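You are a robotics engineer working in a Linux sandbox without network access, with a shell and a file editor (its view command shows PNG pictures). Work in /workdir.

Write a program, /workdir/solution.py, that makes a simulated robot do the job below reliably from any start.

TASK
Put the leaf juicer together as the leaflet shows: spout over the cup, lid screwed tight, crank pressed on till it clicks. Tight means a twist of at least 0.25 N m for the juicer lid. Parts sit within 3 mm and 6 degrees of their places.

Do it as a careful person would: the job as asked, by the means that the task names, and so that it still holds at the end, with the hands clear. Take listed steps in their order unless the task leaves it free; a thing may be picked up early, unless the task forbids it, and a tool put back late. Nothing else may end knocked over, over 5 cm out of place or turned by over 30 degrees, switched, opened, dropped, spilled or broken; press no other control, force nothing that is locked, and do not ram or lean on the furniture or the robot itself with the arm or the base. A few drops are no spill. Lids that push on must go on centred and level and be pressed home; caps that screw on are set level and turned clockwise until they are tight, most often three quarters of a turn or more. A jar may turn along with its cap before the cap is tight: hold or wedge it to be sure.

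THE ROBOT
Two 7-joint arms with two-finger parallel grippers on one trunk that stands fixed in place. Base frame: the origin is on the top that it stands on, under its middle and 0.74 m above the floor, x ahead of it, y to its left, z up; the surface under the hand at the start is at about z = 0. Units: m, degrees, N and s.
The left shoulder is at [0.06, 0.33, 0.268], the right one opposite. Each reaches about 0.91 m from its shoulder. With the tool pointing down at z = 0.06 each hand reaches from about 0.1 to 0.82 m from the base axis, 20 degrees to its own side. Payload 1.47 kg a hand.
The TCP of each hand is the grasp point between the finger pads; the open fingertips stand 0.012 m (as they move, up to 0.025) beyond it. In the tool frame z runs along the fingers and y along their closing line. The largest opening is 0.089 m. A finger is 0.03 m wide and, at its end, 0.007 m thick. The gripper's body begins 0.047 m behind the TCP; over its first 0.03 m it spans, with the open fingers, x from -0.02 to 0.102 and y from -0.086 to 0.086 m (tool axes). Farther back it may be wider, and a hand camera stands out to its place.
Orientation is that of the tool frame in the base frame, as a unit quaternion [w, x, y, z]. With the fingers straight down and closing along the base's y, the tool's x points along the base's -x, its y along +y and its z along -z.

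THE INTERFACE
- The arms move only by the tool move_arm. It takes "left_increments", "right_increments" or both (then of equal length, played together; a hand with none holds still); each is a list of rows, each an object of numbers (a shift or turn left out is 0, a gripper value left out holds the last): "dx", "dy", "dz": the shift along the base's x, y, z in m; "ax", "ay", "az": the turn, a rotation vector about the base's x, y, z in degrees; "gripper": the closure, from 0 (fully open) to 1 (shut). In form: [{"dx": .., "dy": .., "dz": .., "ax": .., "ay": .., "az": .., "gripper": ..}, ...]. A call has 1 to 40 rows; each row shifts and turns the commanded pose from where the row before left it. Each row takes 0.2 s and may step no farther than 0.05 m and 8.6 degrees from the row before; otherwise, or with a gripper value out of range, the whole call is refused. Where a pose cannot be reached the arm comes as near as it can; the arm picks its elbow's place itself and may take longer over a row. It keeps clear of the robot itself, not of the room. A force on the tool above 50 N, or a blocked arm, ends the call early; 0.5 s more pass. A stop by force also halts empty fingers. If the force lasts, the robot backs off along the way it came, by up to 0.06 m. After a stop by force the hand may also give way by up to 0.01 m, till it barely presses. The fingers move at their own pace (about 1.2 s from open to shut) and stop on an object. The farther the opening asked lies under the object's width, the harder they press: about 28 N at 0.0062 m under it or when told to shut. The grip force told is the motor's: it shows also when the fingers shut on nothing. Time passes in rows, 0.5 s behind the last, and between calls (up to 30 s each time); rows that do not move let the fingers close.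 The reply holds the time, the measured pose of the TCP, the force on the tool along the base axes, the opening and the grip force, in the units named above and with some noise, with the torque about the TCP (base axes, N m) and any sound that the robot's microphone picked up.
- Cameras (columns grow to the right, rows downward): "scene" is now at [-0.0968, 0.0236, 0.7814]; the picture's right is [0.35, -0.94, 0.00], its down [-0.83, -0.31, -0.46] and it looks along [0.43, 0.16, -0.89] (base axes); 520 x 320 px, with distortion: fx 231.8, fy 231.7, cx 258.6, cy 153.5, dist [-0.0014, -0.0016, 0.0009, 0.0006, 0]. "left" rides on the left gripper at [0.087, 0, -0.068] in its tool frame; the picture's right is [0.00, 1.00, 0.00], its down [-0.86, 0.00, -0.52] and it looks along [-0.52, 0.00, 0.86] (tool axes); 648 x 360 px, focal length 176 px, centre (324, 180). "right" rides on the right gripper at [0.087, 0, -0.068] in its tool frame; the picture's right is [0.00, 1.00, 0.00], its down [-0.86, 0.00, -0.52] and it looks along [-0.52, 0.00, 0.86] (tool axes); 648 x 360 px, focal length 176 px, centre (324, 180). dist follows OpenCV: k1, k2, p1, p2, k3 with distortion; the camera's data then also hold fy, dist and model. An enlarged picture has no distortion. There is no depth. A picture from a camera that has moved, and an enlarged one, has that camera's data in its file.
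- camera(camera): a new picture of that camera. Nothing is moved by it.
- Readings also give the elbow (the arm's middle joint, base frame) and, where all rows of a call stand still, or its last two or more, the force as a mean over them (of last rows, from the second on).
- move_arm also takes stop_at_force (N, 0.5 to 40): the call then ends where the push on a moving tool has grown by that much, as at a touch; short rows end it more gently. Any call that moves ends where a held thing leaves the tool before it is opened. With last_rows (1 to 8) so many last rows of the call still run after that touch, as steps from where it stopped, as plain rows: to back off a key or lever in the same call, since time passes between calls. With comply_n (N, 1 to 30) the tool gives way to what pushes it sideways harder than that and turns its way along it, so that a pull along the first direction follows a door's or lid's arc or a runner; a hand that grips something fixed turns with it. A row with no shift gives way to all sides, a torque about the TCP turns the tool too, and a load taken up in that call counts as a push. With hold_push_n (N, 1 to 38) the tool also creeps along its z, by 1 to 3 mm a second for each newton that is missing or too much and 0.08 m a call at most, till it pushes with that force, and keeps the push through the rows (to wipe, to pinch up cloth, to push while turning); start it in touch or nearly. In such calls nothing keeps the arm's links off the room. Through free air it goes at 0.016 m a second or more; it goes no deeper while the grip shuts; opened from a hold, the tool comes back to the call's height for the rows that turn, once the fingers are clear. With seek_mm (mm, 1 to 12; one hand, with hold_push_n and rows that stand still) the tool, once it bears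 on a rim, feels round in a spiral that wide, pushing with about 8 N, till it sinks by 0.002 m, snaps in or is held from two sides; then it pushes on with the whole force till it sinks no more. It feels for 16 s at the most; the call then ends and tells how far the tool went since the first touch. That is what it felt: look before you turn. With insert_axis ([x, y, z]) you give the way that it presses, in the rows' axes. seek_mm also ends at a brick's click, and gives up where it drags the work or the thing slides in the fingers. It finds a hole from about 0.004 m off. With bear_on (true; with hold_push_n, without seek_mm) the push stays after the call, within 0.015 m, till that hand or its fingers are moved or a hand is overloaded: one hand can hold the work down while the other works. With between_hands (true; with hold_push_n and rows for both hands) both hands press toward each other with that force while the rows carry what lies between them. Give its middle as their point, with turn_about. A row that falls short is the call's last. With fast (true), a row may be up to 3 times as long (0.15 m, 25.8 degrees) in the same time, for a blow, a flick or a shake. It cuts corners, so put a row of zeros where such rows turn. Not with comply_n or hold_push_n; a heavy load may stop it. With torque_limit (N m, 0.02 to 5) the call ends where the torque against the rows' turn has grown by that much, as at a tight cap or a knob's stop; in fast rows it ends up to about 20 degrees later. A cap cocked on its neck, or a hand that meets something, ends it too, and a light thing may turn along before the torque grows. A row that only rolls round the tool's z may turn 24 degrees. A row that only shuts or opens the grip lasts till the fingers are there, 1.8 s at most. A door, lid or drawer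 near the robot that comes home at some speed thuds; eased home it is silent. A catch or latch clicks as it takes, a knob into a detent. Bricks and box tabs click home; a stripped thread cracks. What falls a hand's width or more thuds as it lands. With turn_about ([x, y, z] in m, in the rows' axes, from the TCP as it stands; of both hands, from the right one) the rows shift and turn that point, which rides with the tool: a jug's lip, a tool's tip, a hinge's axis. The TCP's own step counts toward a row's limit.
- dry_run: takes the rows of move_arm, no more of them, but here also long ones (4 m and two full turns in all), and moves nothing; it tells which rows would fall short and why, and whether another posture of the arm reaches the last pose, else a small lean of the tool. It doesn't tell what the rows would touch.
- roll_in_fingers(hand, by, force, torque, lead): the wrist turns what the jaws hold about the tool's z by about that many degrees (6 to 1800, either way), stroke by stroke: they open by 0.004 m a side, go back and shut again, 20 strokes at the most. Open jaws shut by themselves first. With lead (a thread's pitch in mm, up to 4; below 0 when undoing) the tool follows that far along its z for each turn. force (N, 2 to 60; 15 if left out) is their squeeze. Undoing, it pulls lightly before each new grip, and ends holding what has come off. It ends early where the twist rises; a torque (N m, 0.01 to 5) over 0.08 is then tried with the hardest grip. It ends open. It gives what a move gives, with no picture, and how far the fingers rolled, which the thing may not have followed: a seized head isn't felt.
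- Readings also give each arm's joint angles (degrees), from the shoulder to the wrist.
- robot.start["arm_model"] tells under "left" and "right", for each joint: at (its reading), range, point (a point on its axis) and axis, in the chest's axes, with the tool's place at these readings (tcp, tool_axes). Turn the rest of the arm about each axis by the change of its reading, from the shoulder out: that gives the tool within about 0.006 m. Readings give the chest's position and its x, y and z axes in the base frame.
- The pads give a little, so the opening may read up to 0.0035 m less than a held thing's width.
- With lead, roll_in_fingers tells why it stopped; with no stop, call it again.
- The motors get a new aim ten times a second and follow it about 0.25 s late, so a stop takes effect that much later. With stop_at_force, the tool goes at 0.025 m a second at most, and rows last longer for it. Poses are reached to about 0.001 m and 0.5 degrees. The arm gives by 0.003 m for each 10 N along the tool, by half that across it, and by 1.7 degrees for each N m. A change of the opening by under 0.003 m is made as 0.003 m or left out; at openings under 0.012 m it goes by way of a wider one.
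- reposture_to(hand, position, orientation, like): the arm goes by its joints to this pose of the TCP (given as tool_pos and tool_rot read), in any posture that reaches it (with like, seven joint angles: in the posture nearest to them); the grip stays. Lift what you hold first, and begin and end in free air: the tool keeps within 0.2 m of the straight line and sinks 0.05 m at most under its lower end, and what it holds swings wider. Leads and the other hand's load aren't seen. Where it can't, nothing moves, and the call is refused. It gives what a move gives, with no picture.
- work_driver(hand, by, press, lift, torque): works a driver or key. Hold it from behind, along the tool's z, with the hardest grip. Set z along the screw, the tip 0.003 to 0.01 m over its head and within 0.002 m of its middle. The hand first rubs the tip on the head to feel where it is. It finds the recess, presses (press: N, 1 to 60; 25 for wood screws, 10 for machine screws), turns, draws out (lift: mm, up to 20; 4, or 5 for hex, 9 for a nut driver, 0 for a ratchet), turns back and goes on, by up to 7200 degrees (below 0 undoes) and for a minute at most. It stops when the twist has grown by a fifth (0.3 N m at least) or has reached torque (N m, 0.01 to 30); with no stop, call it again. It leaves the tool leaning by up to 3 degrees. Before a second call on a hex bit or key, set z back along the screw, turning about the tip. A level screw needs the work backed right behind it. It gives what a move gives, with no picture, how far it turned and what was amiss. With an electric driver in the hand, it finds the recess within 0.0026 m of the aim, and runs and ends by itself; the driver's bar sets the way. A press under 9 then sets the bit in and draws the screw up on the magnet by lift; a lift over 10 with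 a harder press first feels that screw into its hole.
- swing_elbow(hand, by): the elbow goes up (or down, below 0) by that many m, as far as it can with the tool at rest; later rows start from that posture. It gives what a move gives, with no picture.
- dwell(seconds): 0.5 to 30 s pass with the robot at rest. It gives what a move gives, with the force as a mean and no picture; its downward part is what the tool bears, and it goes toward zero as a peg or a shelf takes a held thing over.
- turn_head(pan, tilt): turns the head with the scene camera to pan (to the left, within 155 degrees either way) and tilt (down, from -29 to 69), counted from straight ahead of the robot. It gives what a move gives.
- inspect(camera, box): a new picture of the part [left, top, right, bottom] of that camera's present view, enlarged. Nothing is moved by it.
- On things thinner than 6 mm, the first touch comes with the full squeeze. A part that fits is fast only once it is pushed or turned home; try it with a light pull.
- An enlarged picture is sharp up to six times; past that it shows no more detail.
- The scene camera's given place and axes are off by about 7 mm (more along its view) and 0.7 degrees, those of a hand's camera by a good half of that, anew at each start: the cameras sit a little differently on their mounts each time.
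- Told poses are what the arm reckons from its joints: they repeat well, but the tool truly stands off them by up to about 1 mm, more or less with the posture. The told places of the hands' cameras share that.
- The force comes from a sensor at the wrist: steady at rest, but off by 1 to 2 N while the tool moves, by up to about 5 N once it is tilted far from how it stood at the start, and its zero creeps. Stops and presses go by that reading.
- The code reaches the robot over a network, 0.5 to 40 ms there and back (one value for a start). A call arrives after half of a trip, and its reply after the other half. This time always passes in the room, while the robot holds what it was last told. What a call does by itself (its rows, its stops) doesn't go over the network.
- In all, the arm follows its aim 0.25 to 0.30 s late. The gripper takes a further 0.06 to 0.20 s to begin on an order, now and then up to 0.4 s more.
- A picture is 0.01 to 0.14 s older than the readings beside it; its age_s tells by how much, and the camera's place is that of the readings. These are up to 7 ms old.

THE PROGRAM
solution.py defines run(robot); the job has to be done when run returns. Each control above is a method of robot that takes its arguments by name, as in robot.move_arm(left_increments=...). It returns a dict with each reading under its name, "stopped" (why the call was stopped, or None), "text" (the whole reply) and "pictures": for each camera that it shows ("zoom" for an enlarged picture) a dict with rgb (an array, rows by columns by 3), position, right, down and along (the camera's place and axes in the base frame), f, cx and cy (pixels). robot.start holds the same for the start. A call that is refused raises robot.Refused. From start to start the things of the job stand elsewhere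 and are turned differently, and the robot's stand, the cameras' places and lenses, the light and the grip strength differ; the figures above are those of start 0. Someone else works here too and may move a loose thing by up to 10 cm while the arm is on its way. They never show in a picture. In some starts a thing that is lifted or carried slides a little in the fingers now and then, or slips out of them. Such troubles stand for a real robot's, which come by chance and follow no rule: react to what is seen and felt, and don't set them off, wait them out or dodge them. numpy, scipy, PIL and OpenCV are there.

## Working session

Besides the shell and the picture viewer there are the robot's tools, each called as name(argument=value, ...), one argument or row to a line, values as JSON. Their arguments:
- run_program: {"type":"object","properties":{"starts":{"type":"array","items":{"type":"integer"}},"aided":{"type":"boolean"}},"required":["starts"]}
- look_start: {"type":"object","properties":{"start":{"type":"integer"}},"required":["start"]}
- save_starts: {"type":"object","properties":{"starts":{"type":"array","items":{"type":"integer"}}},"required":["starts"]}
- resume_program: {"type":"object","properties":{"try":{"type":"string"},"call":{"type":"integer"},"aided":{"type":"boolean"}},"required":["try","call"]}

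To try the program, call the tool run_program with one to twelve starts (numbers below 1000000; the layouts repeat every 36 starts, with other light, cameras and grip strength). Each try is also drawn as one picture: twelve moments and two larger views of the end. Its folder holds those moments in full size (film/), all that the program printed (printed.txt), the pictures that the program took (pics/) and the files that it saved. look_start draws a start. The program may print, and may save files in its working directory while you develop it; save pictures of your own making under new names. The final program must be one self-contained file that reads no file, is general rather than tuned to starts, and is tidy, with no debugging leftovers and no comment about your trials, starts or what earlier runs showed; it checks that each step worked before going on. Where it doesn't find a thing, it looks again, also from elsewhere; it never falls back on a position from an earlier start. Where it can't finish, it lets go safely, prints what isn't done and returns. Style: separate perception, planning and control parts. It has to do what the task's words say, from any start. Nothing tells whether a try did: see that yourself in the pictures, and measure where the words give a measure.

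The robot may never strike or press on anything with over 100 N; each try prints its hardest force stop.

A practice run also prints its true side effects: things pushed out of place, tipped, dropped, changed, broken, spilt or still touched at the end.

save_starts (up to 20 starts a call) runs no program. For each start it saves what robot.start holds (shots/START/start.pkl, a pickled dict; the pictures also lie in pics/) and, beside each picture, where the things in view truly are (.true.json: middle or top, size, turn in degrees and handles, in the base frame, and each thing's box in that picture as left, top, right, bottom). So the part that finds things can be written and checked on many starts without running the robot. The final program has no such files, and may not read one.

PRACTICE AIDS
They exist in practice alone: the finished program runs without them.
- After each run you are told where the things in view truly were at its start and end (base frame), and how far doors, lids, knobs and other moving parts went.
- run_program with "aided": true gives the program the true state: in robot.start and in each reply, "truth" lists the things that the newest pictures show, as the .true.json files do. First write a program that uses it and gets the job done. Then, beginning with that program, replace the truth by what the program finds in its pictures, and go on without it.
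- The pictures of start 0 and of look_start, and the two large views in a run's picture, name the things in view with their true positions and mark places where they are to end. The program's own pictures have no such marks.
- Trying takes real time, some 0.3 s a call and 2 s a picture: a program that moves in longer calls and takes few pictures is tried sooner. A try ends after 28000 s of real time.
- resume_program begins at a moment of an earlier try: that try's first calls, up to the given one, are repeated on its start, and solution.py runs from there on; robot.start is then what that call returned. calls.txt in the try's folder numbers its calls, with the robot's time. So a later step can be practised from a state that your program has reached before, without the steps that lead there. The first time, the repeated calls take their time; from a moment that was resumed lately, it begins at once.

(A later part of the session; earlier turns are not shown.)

```bash
cd /workdir; cat src/70_job.py | cut -c1-200 | head -330
```

```text
# ======================================================================================
# The job
# ======================================================================================

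STANDOFF = 0.005       # gap at which a part is lined up over what it goes into
LID_TORQUE = 0.4       # N m
MOST_LID_TURN = 1500
LID_TIGHT_Z = 0.136
CRANK_HOME_Z = 0.19
MOST_MOVES = 6         # with one part at a go
MOST_LOOKS = 3         # at a part from above before a hand goes down to it
PATIENCE = 7


class Askew(Trouble):
    """A part is in the fingers, but it isn't known how."""


class Job:
    def __init__(self, robot):
        self.world = World(robot.start)
        self.link = Link(robot, self.world)
        self.eyes = Eyes(self.link, self.world, robot.start)
        self.airspace = Airspace(self.world)
        self.planner = Planner(self.world, self.airspace)
        self.motion = Motion(self.link, self.world, self.airspace)
        self.gauged = set()     # the hands that have had a close look at the base
        self.move = None        # the move that is under way

    # ---- getting to know the place ----

    def calibrate(self):
        for side in SIDES:
            sights = []
            for opening in (WIDEST, 0.027, 0.06):
                self.motion.fingers(side, opening)
                sights.append(self.eyes.see_fingers(side))
                if len(sights) > 1 and self.eyes.calibrate(side, sights):
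                    break
            else:
                raise Trouble(f"the {side} camera doesn't make out its fingers")
            self.motion.fingers(side, WIDEST)

    def find_furniture(self):
        """Finds the table and the leaflet, which the arms have to keep clear of."""
        world, eyes = self.world, self.eyes
        views = []
        for pan in (0, -115, 115):
            self.link("turn_head", pan=pan, tilt=62)
            views.append(eyes.look("scene"))
        if None in views:
            raise Trouble("the table wasn't found")
        world.table = find_table(views)
        self.link("turn_head", pan=float(np.clip(np.degrees(np.arctan2(*(world.table[1::-1, 3] + (0, 0.15)))), -60, 60)),
                  tilt=62)
        views += eyes.look_with_all().values()
        eyes.find_leaflet(views)
        back = apply(world.table, grid(np.arange(-0.5, 0.51, 0.05), [0.15, 0.2, 0.25], [0.1]))
        for _, view in self.tour(back, np.ones(len(back)), lambda: leaflet in world.places):
            views.append(view)
            eyes.find_leaflet(views)
        if leaflet not in world.places:
            raise Trouble("the leaflet wasn't found")

    def find_juicer(self):
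        """Finds the base and as many of the parts as can be seen."""
        views = self.eyes.look_with_all()
        for camera, view in views.items():
            self.eyes.examine(camera, view)
        self.seek([base, *PARTS], seen=views.values(), rounds=5)
        self.seek([base])
        if base not in self.world.places:
            raise Trouble("the base wasn't found")

    def seek(self, things, seen=(), around=None, rounds=8):
        """Looks over the table from more and more places until these things are found."""
        world = self.world
        if all(thing in world.places for thing in things):
            return
        points = world.table_points(0.04, 0.04, 0.025)
        points = points[room_at(points, world.things() + world.stands()) > 0.015]
        interest = np.ones(len(points))
        if around is not None:
            interest += 20 * (np.linalg.norm(points[:, :2] - around[:2], axis=1) < 0.15)
        for view in seen:
            interest *= np.where(self.covered_by(view, points), 0.2, 1)
        for side, view in self.tour(points, interest, lambda: all(thing in world.places for thing in things), rounds):
            self.eyes.examine(side, view)

    def tour(self, points, interest, enough, rounds=8):
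        """Views of the hands' cameras, each from where most is to be seen that is still of interest."""
        lookouts = None
        for _ in range(rounds):
            if enough():
                return
            lookouts = lookouts or self.airspace.lookouts(points)
            merits = [sight @ interest / (8 + effort(posture - self.world.postures[side]))
                      for side, posture, sight in lookouts]
            side, posture, sight = lookouts.pop(int(np.argmax(merits)))
            try:
                self.motion.fingers(side, WIDEST)
                self.motion.travel(side, [posture])
            except Trouble:
                interest *= np.where(sight, 0.8, 1)
                continue
            view = self.eyes.look(side)
            if view:
                interest *= np.where(self.covered_by(view, points), 0.15, np.where(sight, 0.6, 1))
                yield side, view

    def covered_by(self, view, points):
        rest_of_view = view.behind(self.world.things())
        corners = points + 0.02 * np.r_[np.eye(3), -np.eye(3)][:, None]
        return rest_of_view.sees(view.project(corners)).all(0) & (view.pixel_size(points) < 4.5 * MM)

    # ---- taking a part up and setting it down ----

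    def approach(self, wanted):
        """Brings a hand over a part or over what is in its way, going after it if it has been moved. Gives the move."""
        world, looks = self.world, 0
        for _ in range(10):
            move = self.move = self.planner.next_move(wanted)
            part, side, pick = move.part, move.first.side, move.first.pick
            self.motion.fingers(side, move.first.grip.coming * MM)
            try:
                self.motion.travel(side, pick.postures, move.first.drop.postures)
            except NoWay:
                self.planner.spoilt.append((side, pick.tool))
                continue
            if looks < MOST_LOOKS and not self.planner.in_line(part, world.places[part]):
                before, looks = dict(world.places), looks + 1
                self.eyes.recheck(side, part)
                if part not in world.places or wanted not in world.places:
                    raise Lost(f"the {(wanted if part in world.places else part).name} isn't where it was")
                if world.changed_near(part, before):
                    continue
            if part is not cup or move.grip is SHUT_FINGERS or not self.turns_out_upended(move.first):
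                return move
        raise Trouble(f"no hand came to rest over the {wanted.name}")

    def turns_out_upended(self, move):
        """Feels whether the clear cup's top is open, if that is in doubt. Tells whether it stands otherwise than thought."""
        world, motion, side, place = self.world, self.motion, move.side, self.world.places[cup]
        if len(world.ways[cup]) == 1 or abs(place[2, 2]) < 0.9:
            return False
        rim = pose(world.middle(cup) + CUP.middle, move.pick.tool[:3, :3]) @ shift(z=-fingertip(0))
        rise = max(world.tools[side][2, 3], rim[2, 3] + LOW_THINGS)
        motion.fingers(side, 0)
        motion.reach(side, shift(z=rise - rim[2, 3]) @ rim)
        motion.reach(side, shift(z=0.03) @ rim)
        shut = motion.lower(side, shift(z=-6 * MM) @ rim, gentle=0.02, force=3)
        motion.rise(side, rise)
        world.ways[cup] = [cup.rest_poses[-1 if shut else 0]]
        if shut == (place[2, 2] < 0):
            return False
        world.places[cup] = place @ pose(2 * CUP.middle) @ turn(X_AXIS, 180)
        return True

    def go_round(self, move):
        """Lowers the open fingers to where they can shut on a part, with a close look on the way."""
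        world, motion, part, side, grip = self.world, self.motion, move.part, move.side, move.grip
        motion.fingers(side, grip.coming * MM)
        tool = move.pick.tool
        lowest = apply(tool, gripper(round(grip.coming)).skin)[:, 2].min()
        clear = apply(world.places[part], part.shape.skin)[:, 2].max() + 0.012 - lowest
        motion.reach(side, move.pick.entry)
        motion.reach(side, shift(z=max(clear, LOW_THINGS + 0.01 - lowest)) @ tool)
        if motion.lower(side, shift(z=clear) @ tool, gentle=0):
            raise Trouble(f"the hand met something over the {part.name}")
        if part not in world.fitted:
            self.see_under_hand(move)
        tool = world.places[part] @ move.hold
        motion.reach(side, shift(z=clear) @ tool)
        motion.lower(side, tool)
        if distance(world.tools[side], tool) > 3 * MM:
            raise Trouble(f"the fingers didn't get round the {part.name}")

    def see_under_hand(self, move):
        world, part = self.world, move.part
        view = self.eyes.close_up(move.side, apply(world.places[part], part.shape.skin), 0.012)
        flat = part.rests_at(world.places[part])
        fit = self.eyes.locate(view, part, *(((2, 2, 0.7), (0.3, 0.3, 2)) if flat else ((4, 4, 5), (3, 3, 3))))
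        if fit.agreement < 0.3:
            world.lose(part)
            raise Lost(f"the {part.name} isn't under the hand")
        if part is bowl and move.seats and spout_fit(view, fit.frame).agreement < 0.55:
            raise Trouble("the spout isn't where it seemed to be")
        world.places[part] = laid_like(fit.frame, world.places[part]) if flat else fit.frame

    def push(self, move):
        """Slides a part gently aside, after which it has to be found anew."""
        motion, side = self.motion, move.side
        motion.reach(side, move.pick.entry)
        if motion.lower(side, move.pick.tool, gentle=0.012):
            raise Trouble(f"the fingers didn't get behind the {move.part.name}")
        self.world.lose(move.part)
        self.planner.spoilt.append((side, move.pick.tool))
        motion.glide(side, move.drop.tool, 0.004, stop_at_force=6)
        motion.back_off(side, move.drop)

    def pick(self, move):
        self.go_round(move)
        if not self.motion.grasp(move.side, move.grip):
            self.world.lose(move.part)
            raise Trouble(f"the fingers didn't close on the {move.part.name}")
        self.world.trails.pop(move.part, None)
        self.note_load(move, self.world.places.pop(move.part))
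        self.motion.back_off(move.side, move.pick)
        self.see_load(move.side)

    def note_load(self, move, place):
        """Enters that the fingers have shut on a part at this pose, which centres it between them."""
        grasp = inverse(self.world.tools[move.side]) @ place
        self.world.loads[move.side] = (move.part, shift(y=inverse(move.hold)[1, 3] - grasp[1, 3]) @ grasp)

    def take_over(self, move):
        """Passes a part from one hand to the other in the air."""
        world, motion, side, giver = self.world, self.motion, move.side, move.giver.side
        motion.travel(giver, move.giver.drop.postures[::-1])
        self.see_load(giver)
        motion.fingers(side, WIDEST)
        motion.follow(side, self.airspace.route(side, move.pick.postures[0], world.postures[giver]))
        tool = world.load_pose(giver) @ move.hold
        motion.reach(side, tool @ shift(z=-0.07))
        if motion.glide(side, tool, 0.005, stop_at_force=5) or not motion.grasp(side, move.grip):
            raise Trouble(f"the {side} hand didn't get hold of the {move.part.name}")
        self.note_load(move, world.load_pose(giver))
        del world.loads[giver]
        motion.fingers(giver, WIDEST)
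        motion.back_off(giver, move.giver.drop)
        self.see_load(side)

    def see_load(self, side, *more_points):
        """Measures the part in the fingers, in a view that holds some more points too. Gives the view."""
        part = self.world.loads[side][0]
        points = np.vstack([apply(self.world.load_pose(side), part.shape.skin), *more_points])
        view = self.eyes.close_up(side, points, 0.008)
        self.motion.check_loads()
        if not self.eyes.locate_load(side, view):
            raise Askew(f"the {part.name} doesn't sit in the fingers as it should")
        return view

    def tool_for(self, side, place):
        """The tool pose that brings the part in the fingers to this pose."""
        return place @ inverse(self.world.loads[side][1])

    def release(self, move):
        self.world.unload(move.side)
        self.motion.fingers(move.side, move.grip.leaving * MM)

    def set_down(self, move):
        """Puts a part down on the table; by feel alone if it has swung round in the fingers."""
        world, side, part = self.world, move.side, move.part
        try:
            self.see_load(side)
            doubt = 0
        except Askew:
            doubt = part.shape.radius
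        tool = self.tool_for(side, move.target)
        self.motion.reach(side, shift(z=LOW_THINGS + 0.01) @ tool)
        self.motion.lower(side, shift(z=-3 * MM - doubt) @ tool, gentle=0.008 + 2 * doubt)
        if world.tools[side][2, 3] - tool[2, 3] > 5 * MM + doubt:
            raise Trouble(f"something is in the way of the {part.name}")
        self.release(move)
        world.places[part] = move.target
        if doubt:
            self.motion.fingers(side, WIDEST)
            world.lose(part)
        elif part is not cup or len(world.ways[cup]) == 1:
            world.ways[part] = [shift(z=move.target[2, 3]) @ pose(rotation=move.target[:3, :3])]
        self.motion.back_off(side, move.drop)

    # ---- fitting a part ----

    def gauge_base(self, side):
        """Measures the base with this hand's camera, once; what is already on it goes along."""
        world = self.world
        if side not in self.gauged:
            before = world.places[base]
            view = self.eyes.close_up(side, apply(before, BASE.skin), 0.025)
            fit = self.eyes.locate(view, base, (2, 2, 0.7) if self.gauged else (8, 8, 0.7), (0.2, 0.2, 2))
            if fit.agreement < 0.3:
                raise Trouble("the base isn't seen where it should be")
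            change = laid_like(fit.frame, before) @ inverse(before)
            for thing in (base, *world.fitted):
                world.places[thing] = change @ world.places[thing]
            self.gauged.add(side)

    def over(self, side, part, guide, z):
        """The tool pose that holds a part level at this height, in line with a guide."""
        world = self.world
        centre = world.places[guide] @ inverse(guide.seat_pose) @ part.seat_pose
        yaw = yaw_of(world.places[base] if part.keyed else world.load_pose(side))
        return self.tool_for(side, flat_pose(*centre[:2, 3], z, yaw))

    def see_guide(self, side, guide):
        """Measures a guide and the part over it in the same picture. Tells whether the guide was seen."""
        world = self.world
        rim = apply(world.places[guide], guide.shape.skin)
        view = self.see_load(side, rim[length(rim - world.load_pose(side)[:3, 3]) < 0.06])
        fit = self.eyes.locate(view, guide, (1.2, 1.2, 0.5), (0.2, 0.2, 1))
        if fit.agreement > 0.25:
            world.places[guide] = laid_like(fit.frame, world.places[guide])
        return fit.agreement > 0.25

    def line_up(self, side, part, guide, z):
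        """Brings a part in line with a guide, looking from a step aside if the part hides it."""
        world = self.world
        self.motion.lower(side, self.over(side, part, guide, z), gentle=0)
        for _ in range(3):
            before = world.tools[side]
            if not self.see_guide(side, guide) and guide is part.guides[0][0]:
                self.motion.glide(side, before @ shift(y=0.022), 0.008, stop_at_force=6)
                if not self.see_guide(side, guide):
                    raise Trouble(f"the {guide.name} isn't seen where it should be")
            target = self.over(side, part, guide, z)
            self.motion.glide(side, target, 0.002, stop_at_force=6)
            if np.linalg.norm((target - before)[:2, 3]) < 1.2 * MM and angle_between(before, target) < 1.5:
                return

    def slide_in(self, side, part, guide, entry, bottom, last):
        """Lowers a part past the height at which it meets a guide, down to another."""
        enough = entry - max(1.8 * MM, 0.3 * (entry - bottom)) if last else bottom + MM
        for attempt in range(3):
            self.line_up(side, part, guide, entry + STANDOFF)
            touched = self.motion.lower(side, self.over(side, part, guide, bottom - 4 * MM * last), gentle=0.01 * last)
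            if touched and self.world.load_pose(side)[2, 3] > enough and attempt:
                self.motion.feel_for_hole(side)
```

```bash
cd /workdir; cat src/70_job.py | cut -c1-200 | tail -n +331; cat src/25_arm.py src/27_world.py
```

```text
                self.motion.lower(side, shift(z=bottom - 4 * MM * last - self.world.load_pose(side)[2, 3])
                                  @ self.world.tools[side], gentle=0.01)
            if self.world.load_pose(side)[2, 3] <= enough:
                return
            self.motion.rise(side, self.over(side, part, guide, entry + STANDOFF)[2, 3])
        raise Trouble(f"the {part.name} doesn't go onto the {guide.name}")

    def fit_in(self, move):
        world, side, part = self.world, move.side, move.part
        self.gauge_base(side)
        self.see_load(side)
        guide, entry = part.guides[0]
        self.motion.reach(side, self.over(side, part, guide, world.load_pose(side)[2, 3]))
        bottoms = [entry * MM + STANDOFF for _, entry in part.guides[1:]] + [part.seat[1] * MM]
        for (guide, entry), bottom in zip(part.guides, bottoms):
            self.slide_in(side, part, guide, entry * MM, bottom, bottom == bottoms[-1])
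        if part is lid:
            self.motion.press(side, 5)
        self.release(move)
        self.motion.back_off(side, move.drop)

    def inspect(self, side, part, z):
        """Checks in a picture that a part sits in its place, at this height."""
        world, guide = self.world, part.guides[0][0]
        centre = world.places[guide] @ inverse(guide.seat_pose) @ part.seat_pose
        seat = world.places[part] = flat_pose(*centre[:2, 3], z, yaw_of(world.places[part]))
        self.motion.fingers(side, WIDEST)
        view = self.eyes.close_up(side, apply(seat, part.shape.skin), 0.02)
        fit = self.eyes.locate(view, part, (1.2, 1.2, 0.5), (0.5, 0.5, 2))
        loose = self.eyes.locate(view, part, (2, 2, 3), (4, 4, 2))
        if max(fit.agreement, loose.agreement) < 0.25:
            if part not in world.fitted:
                world.lose(part)
            raise Trouble(f"the {part.name} isn't seen in its place")
        if loose.agreement > 1.3 * fit.agreement and (distance(loose.frame, seat) > 4 * MM or tilt_of(loose.frame) > 5):
            world.places[part] = loose.frame
            raise Trouble(f"the {part.name} doesn't sit right")
        world.places[part] = laid_like(fit.frame, seat)

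    # ---- the steps ----

    def add(self, part):
        """Gets one part into the juicer."""
        world = self.world
        for _ in range(MOST_MOVES):
            if part not in world.places and self.fell_into_place(part):
                break
            self.seek([part], around=world.trails.get(part))
            if part not in world.places:
                world.lose(part)
                raise Trouble(f"the {part.name} wasn't found")
            move = self.approach(part)
            if move.grip is SHUT_FINGERS:
                self.push(move)
                continue
            self.pick(move.first)
            if move.giver:
                self.take_over(move)
            self.motion.travel(move.side, move.drop.postures)
            if move.seats:
                self.fit_in(move)
                break
            self.set_down(move)
        else:
            raise OutOfReach(f"the {part.name} doesn't come within easy reach")
        self.inspect(self.move.side, part, part.seat[1] * MM)
        world.fitted.append(part)

    def fell_into_place(self, part):
        """Looks whether a part that got away over the juicer has landed in its seat."""
        world = self.world
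        if part not in world.trails or length((world.trails[part] - world.seat(part)[:3, 3])[:2]) > 0.04:
            return False
        with contextlib.suppress(Trouble):
            side = self.come_to(part, part.grips).side
            self.motion.fingers(side, WIDEST)
            if self.eyes.sees_seated(side, part):
                world.places[part] = world.seat(part)
        return part in world.places

    def come_to(self, part, grips):
        """Brings a hand over a part in the juicer. Gives the move by which it can get at it."""
        move = self.move = self.planner.handling(part, grips)
        self.motion.travel(move.side, move.pick.postures)
        self.gauge_base(move.side)
        return move

    def screw_tight(self, part):
        """Turns the lid clockwise, stroke by stroke, until the twist rises."""
        world, motion = self.world, self.motion
        move = self.come_to(part, part.grips)
        self.go_round(move)
        side = move.side
        start, end = self.planner.free_roll(side, 120)
        poised = world.tools[side] @ turn(Z_AXIS, start)
        if end - start < 20:
            raise Trouble("the hand has no room to turn the lid")
        for _ in range(int(MOST_LID_TURN / (end - start))):
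            poised[2, 3] = world.tools[side][2, 3]
            motion.fingers(side, (move.grip.width + 11) * MM)
            motion.reach(side, poised)
            text = self.link("roll_in_fingers", hand=side, by=float(end - start), force=25, torque=LID_TORQUE, lead=4)["text"]
            rolled = float(re.search(r"fingers rolled: (\S+)", text)[1])
            world.places[part] = shift(z=world.tools[side][2, 3] - poised[2, 3]) @ world.places[part] @ turn(Z_AXIS, -rolled)
            if "torque asked" in text:
                break
        else:
            raise Trouble("the lid doesn't get tight")
        motion.fingers(side, (move.grip.width + 14) * MM)
        motion.back_off(side, move.pick)
        self.inspect(side, part, LID_TIGHT_Z)

    def press_home(self, part):
        """Presses on the crank's hub with shut fingers, harder each time, until it clicks."""
        move = self.come_to(part, [HUB_PRESS])
        side, tool = move.side, self.world.places[part] @ move.hold
        self.motion.fingers(side, 0)
        self.motion.reach(side, shift(z=0.04) @ tool)
        self.motion.lower(side, shift(z=-8 * MM) @ tool, gentle=0.01)
        clicked = any("snap" in self.motion.press(side, force, rows=15) for force in (26, 32, 38))
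        self.motion.back_off(side, move.pick)
        if not clicked:
            raise Trouble("the crank didn't click")
        self.inspect(side, part, CRANK_HOME_Z)

    # ---- what to do when a step goes wrong ----

    def persist(self, step, part):
        """Does a step, trying again after trouble."""
        failures = 0
        while True:
            try:
                self.recover()
                step(part)
                self.move = None
                return
            except Trouble as trouble:
                print(f"Trouble: {trouble}.")
                self.learn_from(trouble, part)
                failures += trouble.weight
                if failures >= PATIENCE:
                    raise

    def learn_from(self, trouble, part):
        """Has a part looked for anew if it seems out of reach, and else shuns the pose that failed."""
        world, move = self.world, self.move
        if isinstance(trouble, OutOfReach) and part not in world.fitted:
            world.lose(part)
        elif move and not isinstance(trouble, Lost):
            failed, site = (move, move.drop) if world.loads else (move.first, move.first.pick)
            self.planner.spoilt.append((failed.side, site.tool))

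    def recover(self):
        """Leaves the hands of a failed move empty and high up."""
        world, motion = self.world, self.motion
        steps = {step.side: step for step in (self.move, self.move.first)} if self.move else {}
        for side, step in sorted(steps.items(), key=lambda pair: pair[0] in world.loads):
            if side not in world.loads:
                motion.fingers(side, max(world.openings[side], step.grip.width * MM) + 0.012)
            for site in filter(None, (step.pick, step.drop)):
                motion.back_off(side, site)
            if side in world.loads:
                self.move = self.planner.way_down(dataclasses.replace(step, giver=None))
                motion.travel(side, self.move.drop.postures)
                self.set_down(self.move)
        self.move = None

    def let_go(self):
        """Puts down whatever is still held, where it is if there is no better way."""
        try:
            self.recover()
        except Trouble:
            for side in list(self.world.loads):
                start = self.world.tools[side]
                self.motion.lower(side, shift(z=-start[2, 3]) @ start)
                self.world.unload(side)
                self.motion.fingers(side, WIDEST)
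                self.motion.rise(side, start[2, 3])

    def stand_clear(self):
        """Takes both hands away from the juicer."""
        world = self.world
        for side in SIDES:
            if base in world.places and distance(world.tools[side], world.places[base] @ shift(z=0.2)) < 0.2:
                self.motion.rise(side, 0.36)


def run(robot):
    job = Job(robot)
    steps = [("put in", job.add, part) for part in PARTS]
    steps.insert(PARTS.index(lid) + 1, ("screw tight", job.screw_tight, lid))
    steps.append(("press home", job.press_home, crank))
    try:
        job.calibrate()
        job.find_furniture()
        job.find_juicer()
        while steps:
            job.persist(*steps[0][1:])
            del steps[0]
        print("The juicer is put together.")
    except Trouble as trouble:
        print(f"Giving up: {trouble}. Not done:", ", ".join(f"{what} the {part.name}" for what, _, part in steps) + ".")
    with contextlib.suppress(Trouble):
        job.let_go()
        job.stand_clear()


class Arm:
    """One arm's chain of joints. Postures are rows of seven angles in radians."""

    def __init__(self, model, chest):
        points = apply(chest, model["point"])
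        self.axes = unit(np.array(model["axis"])) @ chest[:3, :3].T
        self.home = chest @ pose(model["tcp"], Rotation.from_matrix(np.transpose(model["tool_axes"])).as_matrix())
        for joint, angle in enumerate(model["at"]):
            undo = pose(points[joint]) @ turn(self.axes[joint], -angle) @ pose(-points[joint])
            points[joint:], self.home = apply(undo, points[joint:]), undo @ self.home
            self.axes[joint:] = self.axes[joint:] @ undo[:3, :3].T
        self.points, self.shoulder = points, points[1]
        self.foot = shift(*self.shoulder[:2])
        self.handed, self.outward = np.sign(self.axes[0, 2]), np.sign(self.shoulder[1])
        self.roll_turn = np.sign(self.axes[6] @ self.home[:3, 2]) * np.eye(7)[6]   # rolls the tool about its z
        self.limits = np.radians(model["range"]).T
        self.skews = np.cross(np.eye(3), self.axes[:, None])
        balls = [(link, self.shoulder + np.multiply(place, (MM, self.handed * MM, MM)), radius * MM)
                 for link, start, end, radius in ARM_RODS
                 for place in np.linspace(start, end, int(np.linalg.norm(np.subtract(end, start)) / 40) + 2)]
        self.ball_links, self.ball_centres, self.ball_radii = map(np.array, zip(*balls))

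    def links(self, postures):
        """How each link has moved from where it is when the arm stands straight up."""
        moved = np.tile(np.eye(4), (len(postures), 8, 1, 1))
        angles = postures[:, :, None, None]
        spins = np.eye(3) + np.sin(angles) * self.skews + (1 - np.cos(angles)) * (self.skews @ self.skews)
        moved[:, 1:, :3, :3] = spins
        moved[:, 1:, :3, 3] = self.points - (spins @ self.points[..., None])[..., 0]
        for joint in range(1, 7):
            moved[:, joint + 1] = moved[:, joint] @ moved[:, joint + 1]
        return moved

    def tools(self, postures):
        return self.links(postures)[:, 7] @ self.home

    def balls(self, postures, in_hand=np.empty((0, 3))):
        """Where the centres of the balls that fill the arm are, followed by some points of the tool's frame."""
        moved = self.links(postures)
        return np.concatenate([*(apply(moved[:, link], self.ball_centres[self.ball_links == link]) for link in range(2, 8)),
                               apply(moved[:, 7] @ self.home, in_hand)], 1)

    def solve(self, targets, postures, rounds=8, locked=()):
        """Postures that put the tool on the targets with the least turning, and whether each does."""
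        for _ in range(rounds):
            moved = self.links(postures)
            tools, spins = moved[:, 7] @ self.home, moved[:, :7, :3, :3]
            axes = (spins @ self.axes[..., None])[..., 0]
            levers = tools[:, None, :3, 3] - moved[:, :7, :3, 3] - (spins @ self.points[..., None])[..., 0]
            effects = np.concatenate([np.cross(axes, levers), 0.3 * axes], 2)
            effects[:, list(locked)] = 0
            twists = Rotation.from_matrix(targets[:, :3, :3] @ tools[:, :3, :3].transpose(0, 2, 1)).as_rotvec()
            errors = np.c_[targets[:, :3, 3] - tools[:, :3, 3], 0.3 * twists]
            damped = effects.transpose(0, 2, 1) @ effects + 1e-4 * np.eye(6)
            steps = (effects @ np.linalg.solve(damped, errors[..., None]))[..., 0]
            postures = postures + steps / np.maximum(1, abs(steps).max(1, keepdims=True) / 0.5)
        return postures, np.linalg.norm(errors, axis=1) < 0.5 * MM

    def postures(self, targets, swivel):
        """Elbow-up postures for the targets, with the upper arm rolled by this angle."""
        away = targets[:, :3, 3] - 0.25 * targets[:, :3, 2] - self.shoulder
        seeds = np.tile(np.radians([0, 0, swivel, 110, 0, 70, 0]), (len(targets), 1))
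        seeds[:, 0] = self.handed * np.arctan2(away[:, 1], away[:, 0]) - 0.7 * seeds[:, 2]
        roll = self.tools(seeds)[:, :3, :3].transpose(0, 2, 1) @ targets[:, :3, :3]
        seeds += np.arctan2(roll[:, 1, 0] - roll[:, 0, 1], roll[:, 0, 0] + roll[:, 1, 1])[:, None] * self.roll_turn
        postures, solved = self.solve(targets, seeds, 16, locked=[2])
        return np.radians(wrap(np.degrees(postures))), solved

    def past_mast(self, postures):
        """Whether the hand has swung inward as far as the mast, or farther."""
        x, y = (self.tools(postures)[:, :2, 3] - self.shoulder[:2]).T
        return np.degrees(np.arctan2(self.outward * y, x)) < -95

    def slack(self, postures):
        """How many degrees the nearest joint stop is away."""
        return np.degrees(np.minimum(postures - self.limits[0], self.limits[1] - postures)).min(-1)


class World:
    """What is known so far of the robot and of the things round it."""

    def __init__(self, start):
        chest = pose(start["chest position"], np.transpose(start["chest axes"]))
        self.arms = {side: Arm(start["arm_model"][side], chest) for side in SIDES}
        self.postures, self.tools, self.openings = {}, {}, {}
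        self.table = None
        self.places = {}    # poses of the things that stand somewhere
        self.fitted = []    # the parts that are in the juicer
        self.loads = {}     # for a hand that holds a part: the part and its pose in the tool's frame
        self.ways = {thing: thing.rest_poses[:thing.usual] for thing in (base, *PARTS)}   # how each may lie now
        self.trails = {}    # where the parts were last that have got away and not been in a hand since
        self.read(start)
        self.tracks = {side: collections.deque([self.postures[side]], 8) for side in SIDES}   # how each arm came here

    def read(self, reply):
        for side in SIDES:
            rotation = Rotation.from_quat(np.roll(reply[f"{side}_tool_rot"], -1)).as_matrix()
            self.tools[side] = pose(reply[f"{side}_tool_pos"], rotation)
            self.postures[side] = np.radians(reply[f"{side}_joint angles"])
            self.openings[side] = reply[f"{side}_opening"]

    def load_pose(self, side):
        return self.tools[side] @ self.loads[side][1]

    def unload(self, side):
        """Notes that a part has left the fingers where they are. Gives the part."""
        part = self.loads[side][0]
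        self.places[part] = self.load_pose(side)
        del self.loads[side]
        return part

    def seat(self, part):
        return self.places[base] @ part.seat_pose

    def middle(self, thing):
        return apply(self.places[thing], thing.shape.middle)

    def changed_near(self, part, before):
        """Whether a part or anything near it lies otherwise than at these earlier places."""
        return any(thing not in before or length(apply(frame - before[thing], thing.shape.skin)).max() > 8 * MM
                   for thing, frame in self.places.items() if length(self.middle(thing) - self.middle(part)) < 0.2)

    def loose_parts(self):
        held = [part for part, _ in self.loads.values()]
        return [part for part in SEARCH_ORDER if part not in self.fitted + held]

    def lose(self, part):
        """Notes that a part may now lie anywhere and any way up."""
        if part in self.places:
            self.trails[part] = self.places.pop(part)[:3, 3]
        self.ways[part] = part.rest_poses

    def things(self, without=()):
        """The placed shapes of what stands on the table or is held."""
        held = [(part, self.load_pose(side)) for side, (part, _) in self.loads.items()]
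        return [(thing.shape, frame) for thing, frame in [*self.places.items(), *held] if thing not in without]

    def stands(self, foot=ARM_FOOT):
        """The placed shapes of those parts of the robot that never move."""
        return [(MAST, np.eye(4))] + [(foot, arm.foot) for arm in self.arms.values()]

    def keep_outs(self):
        """The stands with the space round them into which the robot won't take a hand."""
        return self.stands(ARM_KEEP_OUT)

    def body(self, side):
        """The placed shapes of an arm and its hand."""
        arm = self.arms[side]
        return [(Shape(Balls(arm.balls(self.postures[side][None])[0], arm.ball_radii)), np.eye(4)),
                (gripper(round(self.openings[side] / MM)), self.tools[side])]

    def robot_shapes(self):
        return self.stands() + self.body("left") + self.body("right")

    def on_table(self, points, margin):
        return (abs(apply(inverse(self.table), points)[:, :2]) < TABLE_HALF - margin).all(1)

    def table_points(self, spacing, margin, z=0.0):
        spans = [np.arange(margin - half, half - margin, spacing) for half in TABLE_HALF]
        return apply(self.table, grid(*spans, [z]))


def room_at(points, solids):
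    """How far points lie from the nearest of these placed shapes."""
    return np.min([shape.gap(frame, points) for shape, frame in solids], axis=0)
```

```bash
cd /workdir; cat src/55_grasps.py | cut -c1-200
```

```text
# ======================================================================================
# Planning: which hand takes a part how, and where to
# ======================================================================================

class OutOfReach(Trouble):
    """No way is known to get a part from where it lies into the juicer."""

    weight = 2


@dataclasses.dataclass
class Site:
    """A pose of the tool that an arm can come straight down to or, in the air, along its fingers."""

    tool: np.ndarray
    entry: np.ndarray        # the pose at which the straight way begins
    postures: np.ndarray     # from there to the site
    cost: float


@dataclasses.dataclass
class Move:
    """One carry of a part: into the juicer or, if it has to be turned up or passed on, to a spot on the table.

    With shut fingers for its grip, it is a push from the first site to the second.
    """

    part: Thing
    side: str
    grip: Grip
    hold: np.ndarray      # the tool's pose in the part's frame
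    pick: Site
    drop: Site = None
    target: np.ndarray = None
    seats: bool = False
    cost: float = 0.0
    giver: "Move" = None  # the other hand's move that brings the part, if it is taken over in the air

    @property
    def first(self):
        return self.giver or self


EASY = 7          # a cost up to which no better way is sought
HARD = 16         # and one beyond which it is better to make room round the part first
PUSH = 0.045      # how far a part is pushed to that end
BACK_OFF = 0.1    # how far apart the hands stand before and after they meet


def cheapest(moves):
    return min(filter(None, moves), key=lambda move: move.cost, default=None)


def shortfall(values, ample, least):
    """A cost that is 0 for ample values, nears 1 as they shrink and is endless below the least."""
    return np.where(values < least, np.inf, np.maximum(0, 1 - values / ample) ** 2)


class Planner:
    def __init__(self, world, airspace):
        self.world, self.airspace = world, airspace
        self.spoilt = []     # sides and tool poses at which something has gone wrong

    def next_move(self, part):
        """The first move of the cheapest way to get a part into the juicer, which may be to make room round it."""
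        place = self.world.places[part]
        best = self.first_carry(part, place)
        if best is None or best.cost > HARD:
            best = cheapest([best, *self.clearings(part, place), *self.pushes(part, place)])
        if best is None:
            raise OutOfReach(f"neither hand can bring the {part.name} to its place")
        return best

    def first_carry(self, part, place):
        """The first of the carries that bring a part from this pose into the juicer most easily, if any do."""
        best = None
        for stops, passed in ((0, False), (1, False), (0, True), (1, True), (2, False)):
            best = cheapest([best, self.best_move(part, place, stops, passed)])
            if best and best.cost < EASY * (1 + stops + passed):
                break
        return best

    def best_move(self, part, place, stops, passed=False):
        """The first carry of the cheapest way with so many stops on the table; at the last the part stands upright."""
        if passed and tilt_of(place) < 45:
            return None
        picks = self.picks(part, place, part.grips + part.other_grips if stops or passed else part.grips)
        if passed:
            picks = self.takeovers(part, picks)
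        if stops == 0:
            return cheapest(self.fittings(part, picks))
        options = []
        for move in self.stagings(part, picks, [rest for rest in part.rest_poses if (tilt_of(rest) < 1) == (stops == 1)]):
            onward = self.best_move(part, move.target, stops - 1)
            if onward:
                options.append(dataclasses.replace(move, cost=move.cost + onward.cost + 3))
                if onward.cost < EASY * stops or len(options) == 3:
                    break
        return cheapest(options)

    def way_down(self, move):
        """The rest of a carry that puts the part in the fingers down on the table."""
        best = cheapest(self.stagings(move.part, [move], move.part.rest_poses))
        if best is None:
            raise Trouble(f"there is no place to put the {move.part.name} down")
        return best

    def handling(self, part, grips):
        """The cheapest way to get the fingers onto a part in the juicer."""
        best = cheapest(self.picks(part, self.world.places.get(part, self.world.seat(part)), grips))
        if best is None:
            raise OutOfReach(f"neither hand can get at the {part.name}")
        return best

    def picks(self, part, place, grips):
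        """All ways to take up a part that lies at this pose."""
        moves, ignored = [], [part, *self.in_line(part, place)]
        for grip in grips:
            holds = np.array([grip.hold(bearing) for bearing in grip.bearings])
            holds = holds[handy(place @ holds)]
            if not grip.aside:
                holds = np.array([hold for hold in holds if slips_round(part, place, hold, grip.coming)])
            for side in SIDES if len(holds) else ():
                sites = self.sites(side, grip.coming, place @ holds, self.lift(part, place), ignored)
                moves += [Move(part, side, grip, hold, site,
                               cost=site.cost + 0.5 * effort(site.postures[0] - self.world.postures[side]))
                          for hold, site in zip(holds, sites) if site]
        return moves

    def clearings(self, part, place):
        """Carries that take a part's loose neighbours out of the way."""
        places, moves = self.world.places, []
        for thing in self.world.loose_parts():
            if thing in places and thing is not part and thing.shape.gap(places[thing], apply(place, part.shape.skin)).min() < 0.025:
                moves += self.stagings(thing, self.picks(thing, places[thing], thing.grips + thing.other_grips), thing.rest_poses)
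        return [dataclasses.replace(move, cost=move.cost + HARD) for move in moves]

    def pushes(self, part, place):
        """Ways to slide a part away from what hems it in, each with the cost of what is left to do after it."""
        world, moves = self.world, []
        ways = flat_pose(0, 0, 0, np.arange(0, 360, 20))[:, :3, 0]
        ends = world.middle(part) + PUSH * ways
        rooms = room_at(apply(place, part.shape.skin) + np.linspace(0, PUSH, 6)[:, None, None, None] * ways[:, None],
                        world.things(without=[part]) + world.stands() + [(WALLS, world.table)]).min(2)
        free = (rooms.min(0) > min(rooms[0, 0], 0) - MM) & world.on_table(ends, 0.03)
        merits = self.convenience(part, ends)[0]
        for way, merit in zip(ways[free], merits[free]):
            if move := self.push_along(part, place, way):
                onward, rolling = self.first_carry(part, pose(PUSH * way) @ place), abs(np.cross(way, place[:3, 2])[2])
                move.cost += EASY + 5 * rolling + (onward.cost if onward else 2 * HARD + 20 * (merits.max() - merit))
                moves.append(move)
        return moves

    def push_along(self, part, place, way):
        """The easiest way to slide a part in a direction with shut fingers behind it or inside it, if there is one."""
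        skin, lift, moves = apply(place, part.shape.skin), self.lift(part, place), []
        for side, height in itertools.product(SIDES, np.maximum([self.world.middle(part)[2] - 0.012, skin[:, 2].max() - 0.01], 3 * MM)):
            upper = skin[skin[:, 2] > height] * (1, 1, 0)
            centre = (upper.min(0) + upper.max(0)) / 2
            hollow = length(upper - centre).min() > 0.018
            back = 0 if hollow else ((centre - upper) @ way).max() + 0.02
            tools = pose(centre - back * way + height * Z_AXIS) @ fingertip_poses(way)
            starts = self.sites(side, 0, tools, lift, [part] if hollow else [])
            if any(starts):
                halves, stops = (self.sites(side, 0, pose(far * way) @ tools, lift, [part]) for far in (PUSH / 2, PUSH + 0.01))
                moves += [Move(part, side, SHUT_FINGERS, None, start, stop, cost=start.cost + stop.cost)
                          for start, half, stop in zip(starts, halves, stops) if start and half and stop]
        return cheapest(moves)

    def takeovers(self, part, picks):
        """For the picks of a part that isn't upright, how the other hand can take it by its top in the air."""
        grip, moves = part.grips[0], []
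        holds = np.array([grip.hold(bearing) for bearing in grip.bearings])
        hands = apply(holds, gripper(round(WIDEST / MM)).skin)
        meetings = {side: list(filter(None, self.midair_sites(side, self.meeting_poses(side)))) for side in SIDES if picks}
        for (giver, _), alike in itertools.groupby(picks, lambda pick: (pick.side, pick.grip)):
            pick, taker = cheapest(alike), other(giver)
            rooms = gripper(round(pick.grip.width)).gap(pick.hold, hands).min(1)
            for hold in holds[rooms > max(4 * MM, rooms.max() - 0.5 * MM)][:2] if meetings[taker] else ():
                tools = np.array([site.tool for site in meetings[taker]]) @ inverse(hold) @ pick.hold
                moves.append(cheapest(
                    Move(part, taker, grip, hold, taking, giver=dataclasses.replace(pick, drop=giving),
                         cost=pick.cost + giving.cost + taking.cost + 3)
                    for taking, giving in zip(meetings[taker], self.midair_sites(giver, tools)) if giving))
        return sorted(filter(None, moves), key=lambda move: move.side)

    def meeting_poses(self, side):
        """Poses of a tool high over the table in which it points level toward the other arm's side."""
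        x, y, z, heading, roll = grid([0.25, 0.38, 0.5], np.linspace(-0.3, 0.3, 5), [0.22, 0.3], [-30, 0, 30], range(0, 360, 90)).T
        tools = (flat_pose(x, y, z, heading - 90 * self.world.arms[side].outward) @ turn(Y_AXIS, 90)
                 @ flat_pose(0, 0, 0, roll))
        return tools[self.world.on_table(tools[:, :3, 3], 0.15)]

    def fittings(self, part, picks):
        """Those picks that can go on into the juicer, each with where it ends."""
        seat = self.world.seat(part)
        moves = []
        for (side, _), alike in itertools.groupby(picks, lambda pick: (pick.side, pick.grip)):
            alike = sorted(alike, key=lambda pick: pick.cost)[:None if part.keyed else 1]
            yaws = [0] if part.keyed else range(0, 360, 15)
            moves += self.carries(side, part, [(pick, seat @ turn(Z_AXIS, yaw)) for pick in alike for yaw in yaws], True)
        return moves

    def stagings(self, part, picks, rests):
        """The cheapest few carries to a free spot on the table, no two to the same spot and way of lying."""
        targets = [(spot, yaw) for spot in self.free_spots(part) for yaw in range(0, 360, 30)]
        moves = []
        for rest in rests:
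            centred = pose(-apply(rest, part.shape.middle) * (1, 1, 0)) @ rest
            found = []
            for (side, _), alike in itertools.groupby(picks, lambda pick: (pick.side, pick.grip)):
                pick = cheapest([pick for pick in alike if handy((rest @ pick.hold)[None])[0]])
                if pick and targets:
                    found += self.carries(side, part, [(pick, flat_pose(*spot, yaw) @ centred) for spot, yaw in targets], False)
            by_spot = collections.defaultdict(list)
            for move in found:
                by_spot[tuple(np.round(apply(move.target, part.shape.middle), 3))].append(move)
            moves += [dataclasses.replace(move, cost=move.cost + (tilt_of(rest) > 1)) for move in map(cheapest, by_spot.values())]
        return sorted(moves, key=lambda move: move.cost)[:6]

    def carries(self, side, part, pairs, seats):
        """Moves for pairs of a pick and a target, as far as the arm can set the part down there."""
        tools = np.array([target @ pick.hold for pick, target in pairs])
        grip = pairs[0][0].grip
        lift = max(self.lift(part, target) for _, target in pairs)
        sites = self.sites(side, grip.leaving, tools, lift, [part, *self.in_line(part, pairs[0][1])])
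        return [dataclasses.replace(pick, drop=site, target=target, seats=seats,
                                    cost=pick.cost + site.cost + 0.3 * effort(site.postures[0] - pick.pick.postures[0]))
                for (pick, target), site in zip(pairs, sites) if site]

    def free_spots(self, part):
        """A few clear spots on the table, those first that both arms reach with ease."""
        points = self.world.table_points(0.025, 0.1, 0.02)
        points = points[points[:, 0] > 0.12]
        merits, room = self.convenience(part, points)
        return [(x, y, 0) for x, y, _ in peaks(points, merits * (room > 0.065), 0.12, 6, 0)]

    def convenience(self, part, points):
        """How well these points would suit a part, and how much room there is round each."""
        room = room_at(points, self.world.things(without=[part]) + self.world.stands() + [(WALLS, self.world.table)])
        reaches = np.array([np.linalg.norm(points[:, :2] - arm.shoulder[:2], axis=1) for arm in self.world.arms.values()])
        awkward = np.maximum(0, abs(reaches - 0.45) - 0.12)
        return 1 + 3 * np.minimum(room, 0.13) - awkward.sum(0) - 2 * awkward.min(0), room

    def in_line(self, part, place):
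        """The fitted parts that a part at this pose is in or on."""
        return [thing for thing in self.world.fitted
                if tilt_of(place) < 15 and length((self.world.places[thing] - place)[:2, 3]) < 8 * MM]

    def lift(self, part, place):
        """How far a part has to rise from this pose to pass over everything near it."""
        tops = [apply(frame, thing.shape.skin)[:, 2].max() for thing, frame in self.world.places.items()
                if thing in self.world.fitted and np.linalg.norm((frame - place)[:2, 3]) < 0.13]
        return max(tops + [LOW_THINGS]) + MARGIN + 0.005 + part.shape.radius - apply(place, part.shape.middle)[2]

    def sites(self, side, opening_mm, tools, lift, ignored):
        """For each tool pose a site, or None where the hand or the arm can't get there."""
        arm, sites = self.world.arms[side], [None] * len(tools)
        wrists = np.linalg.norm(tools[:, :3, 3] - 0.25 * tools[:, :3, 2] - arm.shoulder, axis=1)
        costs = np.where(handy(tools) & (wrists < 0.74), (180 - tilt_of(tools)) / 60, np.inf)
        for tool in (tool for hand, tool in self.spoilt if hand == side):
            costs += (length(tools[:, :3, 3] - tool[:3, 3]) < 0.05) * (1.5 + 3 * (abs(tools - tool).max((1, 2)) < 0.4))
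        solids = self.world.things(without=ignored) + [(WALLS, self.world.table)]
        chosen = np.flatnonzero(np.isfinite(costs))
        if len(chosen):
            costs[chosen] += 4 * shortfall(self.hand_room(opening_mm, tools[chosen], solids), 0.02, 2 * MM)
        for swivel in (0, 35, -35, 70, -70):
            chosen = [index for index, site in enumerate(sites)
                      if np.isfinite(costs[index]) and (site is None or site.cost > costs[index] + 0.5 + abs(swivel) / 100)]
            if not chosen:
                break
            postures, hardship = self.descents(side, opening_mm * MM, tools[chosen], lift, swivel, solids)
            for index, stages, cost in zip(chosen, postures.swapaxes(0, 1), costs[chosen] + hardship):
                if cost < (sites[index].cost if sites[index] else np.inf):
                    sites[index] = Site(tools[index], shift(z=lift) @ tools[index], stages, cost)
        return sites

    def hand_room(self, opening_mm, tools, solids):
        """The least room that the hand has on its way down to each of these poses."""
        hand = gripper(round(opening_mm))
        near = [(shape, frame) for shape, frame in solids + self.world.keep_outs()
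                if shape.gap(frame, tools[:, :3, 3]).min() < 0.2]
        room = np.where(apply(tools, hand.skin)[..., 2].min(1) > 0.5 * MM, 0.1, -1)
        centres, radii = hand_balls(opening_mm * MM)
        for rise, (shape, frame) in itertools.product((0, 0.03, 0.07), near):
            raised = shift(z=rise) @ tools
            close = (room > 0) & ((shape.gap(frame, apply(raised, centres)) - radii).min(1) < 0.02)
            if close.any():
                room[close] = np.minimum(room[close], shape.gap(frame, apply(raised[close], hand.skin)).min(1))
        return room

    def descents(self, side, opening, tools, lift, swivel, solids):
        """The postures over, halfway down to and at each tool pose, and how hard these are on the arm."""
        arm = self.world.arms[side]
        stages = [arm.postures(shift(z=lift) @ tools, swivel)]
        for rise in (lift / 2, 0):
            stages.append(arm.solve(shift(z=rise) @ tools, stages[-1][0], 6))
        postures, solved = map(np.array, zip(*stages))
        centres, radii, links = self.airspace.balls(side, postures.reshape(-1, 7), opening)
        bare = links < 8
        large = [(shape, frame) for shape, frame in solids if shape.radius > 0.1]
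        rooms = np.c_[self.airspace.rooms(centres[:, bare], radii[bare], links[bare], large),
                      (centres[:, bare, 2] - radii[bare]).min(1)].min(1).reshape(3, -1).min(0)
        rooms = np.minimum(rooms, self.airspace.rooms(centres[:len(tools)], radii, links, large).min(1))
        beside = self.airspace.room_beside(side, centres, radii).reshape(3, -1).min(0)
        costs = (abs(swivel) / 100 + 3 * arm.past_mast(postures[0]) + strain(arm, postures)
                 + 4 * shortfall(rooms, 0.05, 0.008) + 3 * shortfall(beside, 0.08, 0.012))
        return postures, np.where(solved.all(0), costs, np.inf)

    def midair_sites(self, side, tools):
        """For each tool pose in the air a site, or None where the arm can't get there."""
        arm = self.world.arms[side]
        stages = [arm.postures(tools @ shift(z=-BACK_OFF), 0)]
        stages.append(arm.solve(tools, stages[0][0]))
        postures, solved = map(np.array, zip(*stages))
        rooms = self.airspace.flight_rooms(*self.airspace.balls(side, postures.reshape(-1, 7), WIDEST),
                                           self.airspace.tall_things()).min(1).reshape(2, -1).min(0)
        costs = strain(arm, postures) + 4 * shortfall(rooms, 0.06, MARGIN) + 4 * tools[:, 2, 3]
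        return [Site(tool, tool @ shift(z=-BACK_OFF), stages, cost) if cost < np.inf else None
                for tool, stages, cost in zip(tools, postures.swapaxes(0, 1), np.where(solved.all(0), costs, np.inf))]

    def free_roll(self, side, longest):
        """The ends of a span of turns about the fingers, from the present pose, in which the hand meets nothing."""
        world, angles = self.world, np.arange(-longest, longest + 1, 10)
        arm = world.arms[side]
        postures = world.postures[side] + np.radians(angles)[:, None] * arm.roll_turn
        solids = (world.things(without=[base, *PARTS]) + [(WALLS, world.table)]
                  + [self.airspace.wrapped(other(side), world.postures[other(side)][None])])
        rooms = self.airspace.rooms(*self.airspace.balls(side, postures), solids).min(1)
        slacks = arm.slack(postures)
        blocked = angles[(rooms < min(0.015, rooms[angles == 0][0] - MM)) | (slacks < min(12, slacks[angles == 0][0]))]
        low = blocked[blocked < 0].max(initial=-longest - 10) + 10
        high = blocked[blocked > 0].min(initial=longest + 10) - 10
        span = min(longest, high - low)
        start = np.clip(-span / 2, low, high - span)
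        return start, start + span


def fingertip_poses(way):
    """Poses of a tool that has its shut fingertips at the origin, square to a level direction."""
    headings = flat_pose(0, 0, 0, np.degrees(np.arctan2(way[1], way[0])) + np.arange(0, 360, 90))
    return np.vstack([headings @ turn(Y_AXIS, pitch) @ TOOL_DOWN @ shift(z=-fingertip(0)) for pitch in (*UPRIGHT, 45)])


def slips_round(part, place, hold, opening_mm):
    """Whether the open hand can come straight down to a hold without touching the part."""
    hand, tools = gripper(round(opening_mm)), flat_pose(0, 0, np.array([0, 0.015, 0.03, 0.05])) @ place @ hold
    return (part.shape.gap(place, apply(tools, hand.skin)).min() > 2.5 * MM
            and hand.gap(np.eye(4), apply(np.linalg.solve(tools, place), part.shape.skin)).min() > 2.5 * MM)


def strain(arm, postures):
    """How hard some stages of postures are on the arm: near a stop, stretched out, or with a straight wrist."""
    return (2 * shortfall(arm.slack(postures).min(0), 20, 2) + 3 * shortfall(np.degrees(postures[..., 3]).min(0), 60, 25)
            + shortfall(abs(np.degrees(postures[..., 5])).min(0), 20, 5))


def handy(tools):
    """Whether the fingers point down or slant, closing level, with the camera not underneath."""
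    return (tools[:, 2, 2] < -0.35) & (abs(tools[:, 2, 1]) < 0.15) & (tools[:, 2, 0] > -0.5)
```

```bash
cd /workdir; cat tmp/off.py | cut -c1-220; ls runs | tail -20; cat dev/build.sh
```

```text
exec(open('/workdir/dev/lib.py').read())
tot=0
for d in sorted(glob.glob('/workdir/runs/03[0-3]_*')+glob.glob('/workdir/runs/029_*')):
    f=open(d+'/rec.pkl','rb'); n=-1; w=None
    while True:
        try: c,k,r=pickle.load(f)
        except EOFError: break
        n+=1
        if n==0: w=World(r)
        if c!='reposture_to': continue
        tot+=1; s=k['hand']
        if isinstance(r,str): print(os.path.basename(d),n,'REFUSED',s,np.round(k['like'])); continue
        if r['stopped']: continue
        q=np.radians([k['like'],r[s+'_joint angles']]); b=w.arms[s].balls(q); e=length(b[0]-b[1]).max()
        if e>0.04: print(os.path.basename(d),n,s,'%.3f'%e,np.round(k['like']),np.round(r[s+'_joint angles']))
print(tot)
031_start40
031_start43
031_start45
031_start47
032_start48
032_start49
032_start50
032_start51
032_start52
032_start53
032_start54
032_start55
033_start56
033_start57
033_start58
033_start59
033_start60
033_start61
033_start85
033_start90
#!/bin/sh
# build.sh [final|drop|askew]
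cd /workdir
case "$1" in
 final) cat src/*.py > solution.py;;
 "") cat src/*.py dev/trace.py dev/rec.py > solution.py;;
 *) cat src/*.py dev/trace.py dev/rec.py dev/$1.py > solution.py;;
esac
python3 -c "import ast;ast.parse(open('/workdir/solution.py').read())"; wc -l solution.py
```

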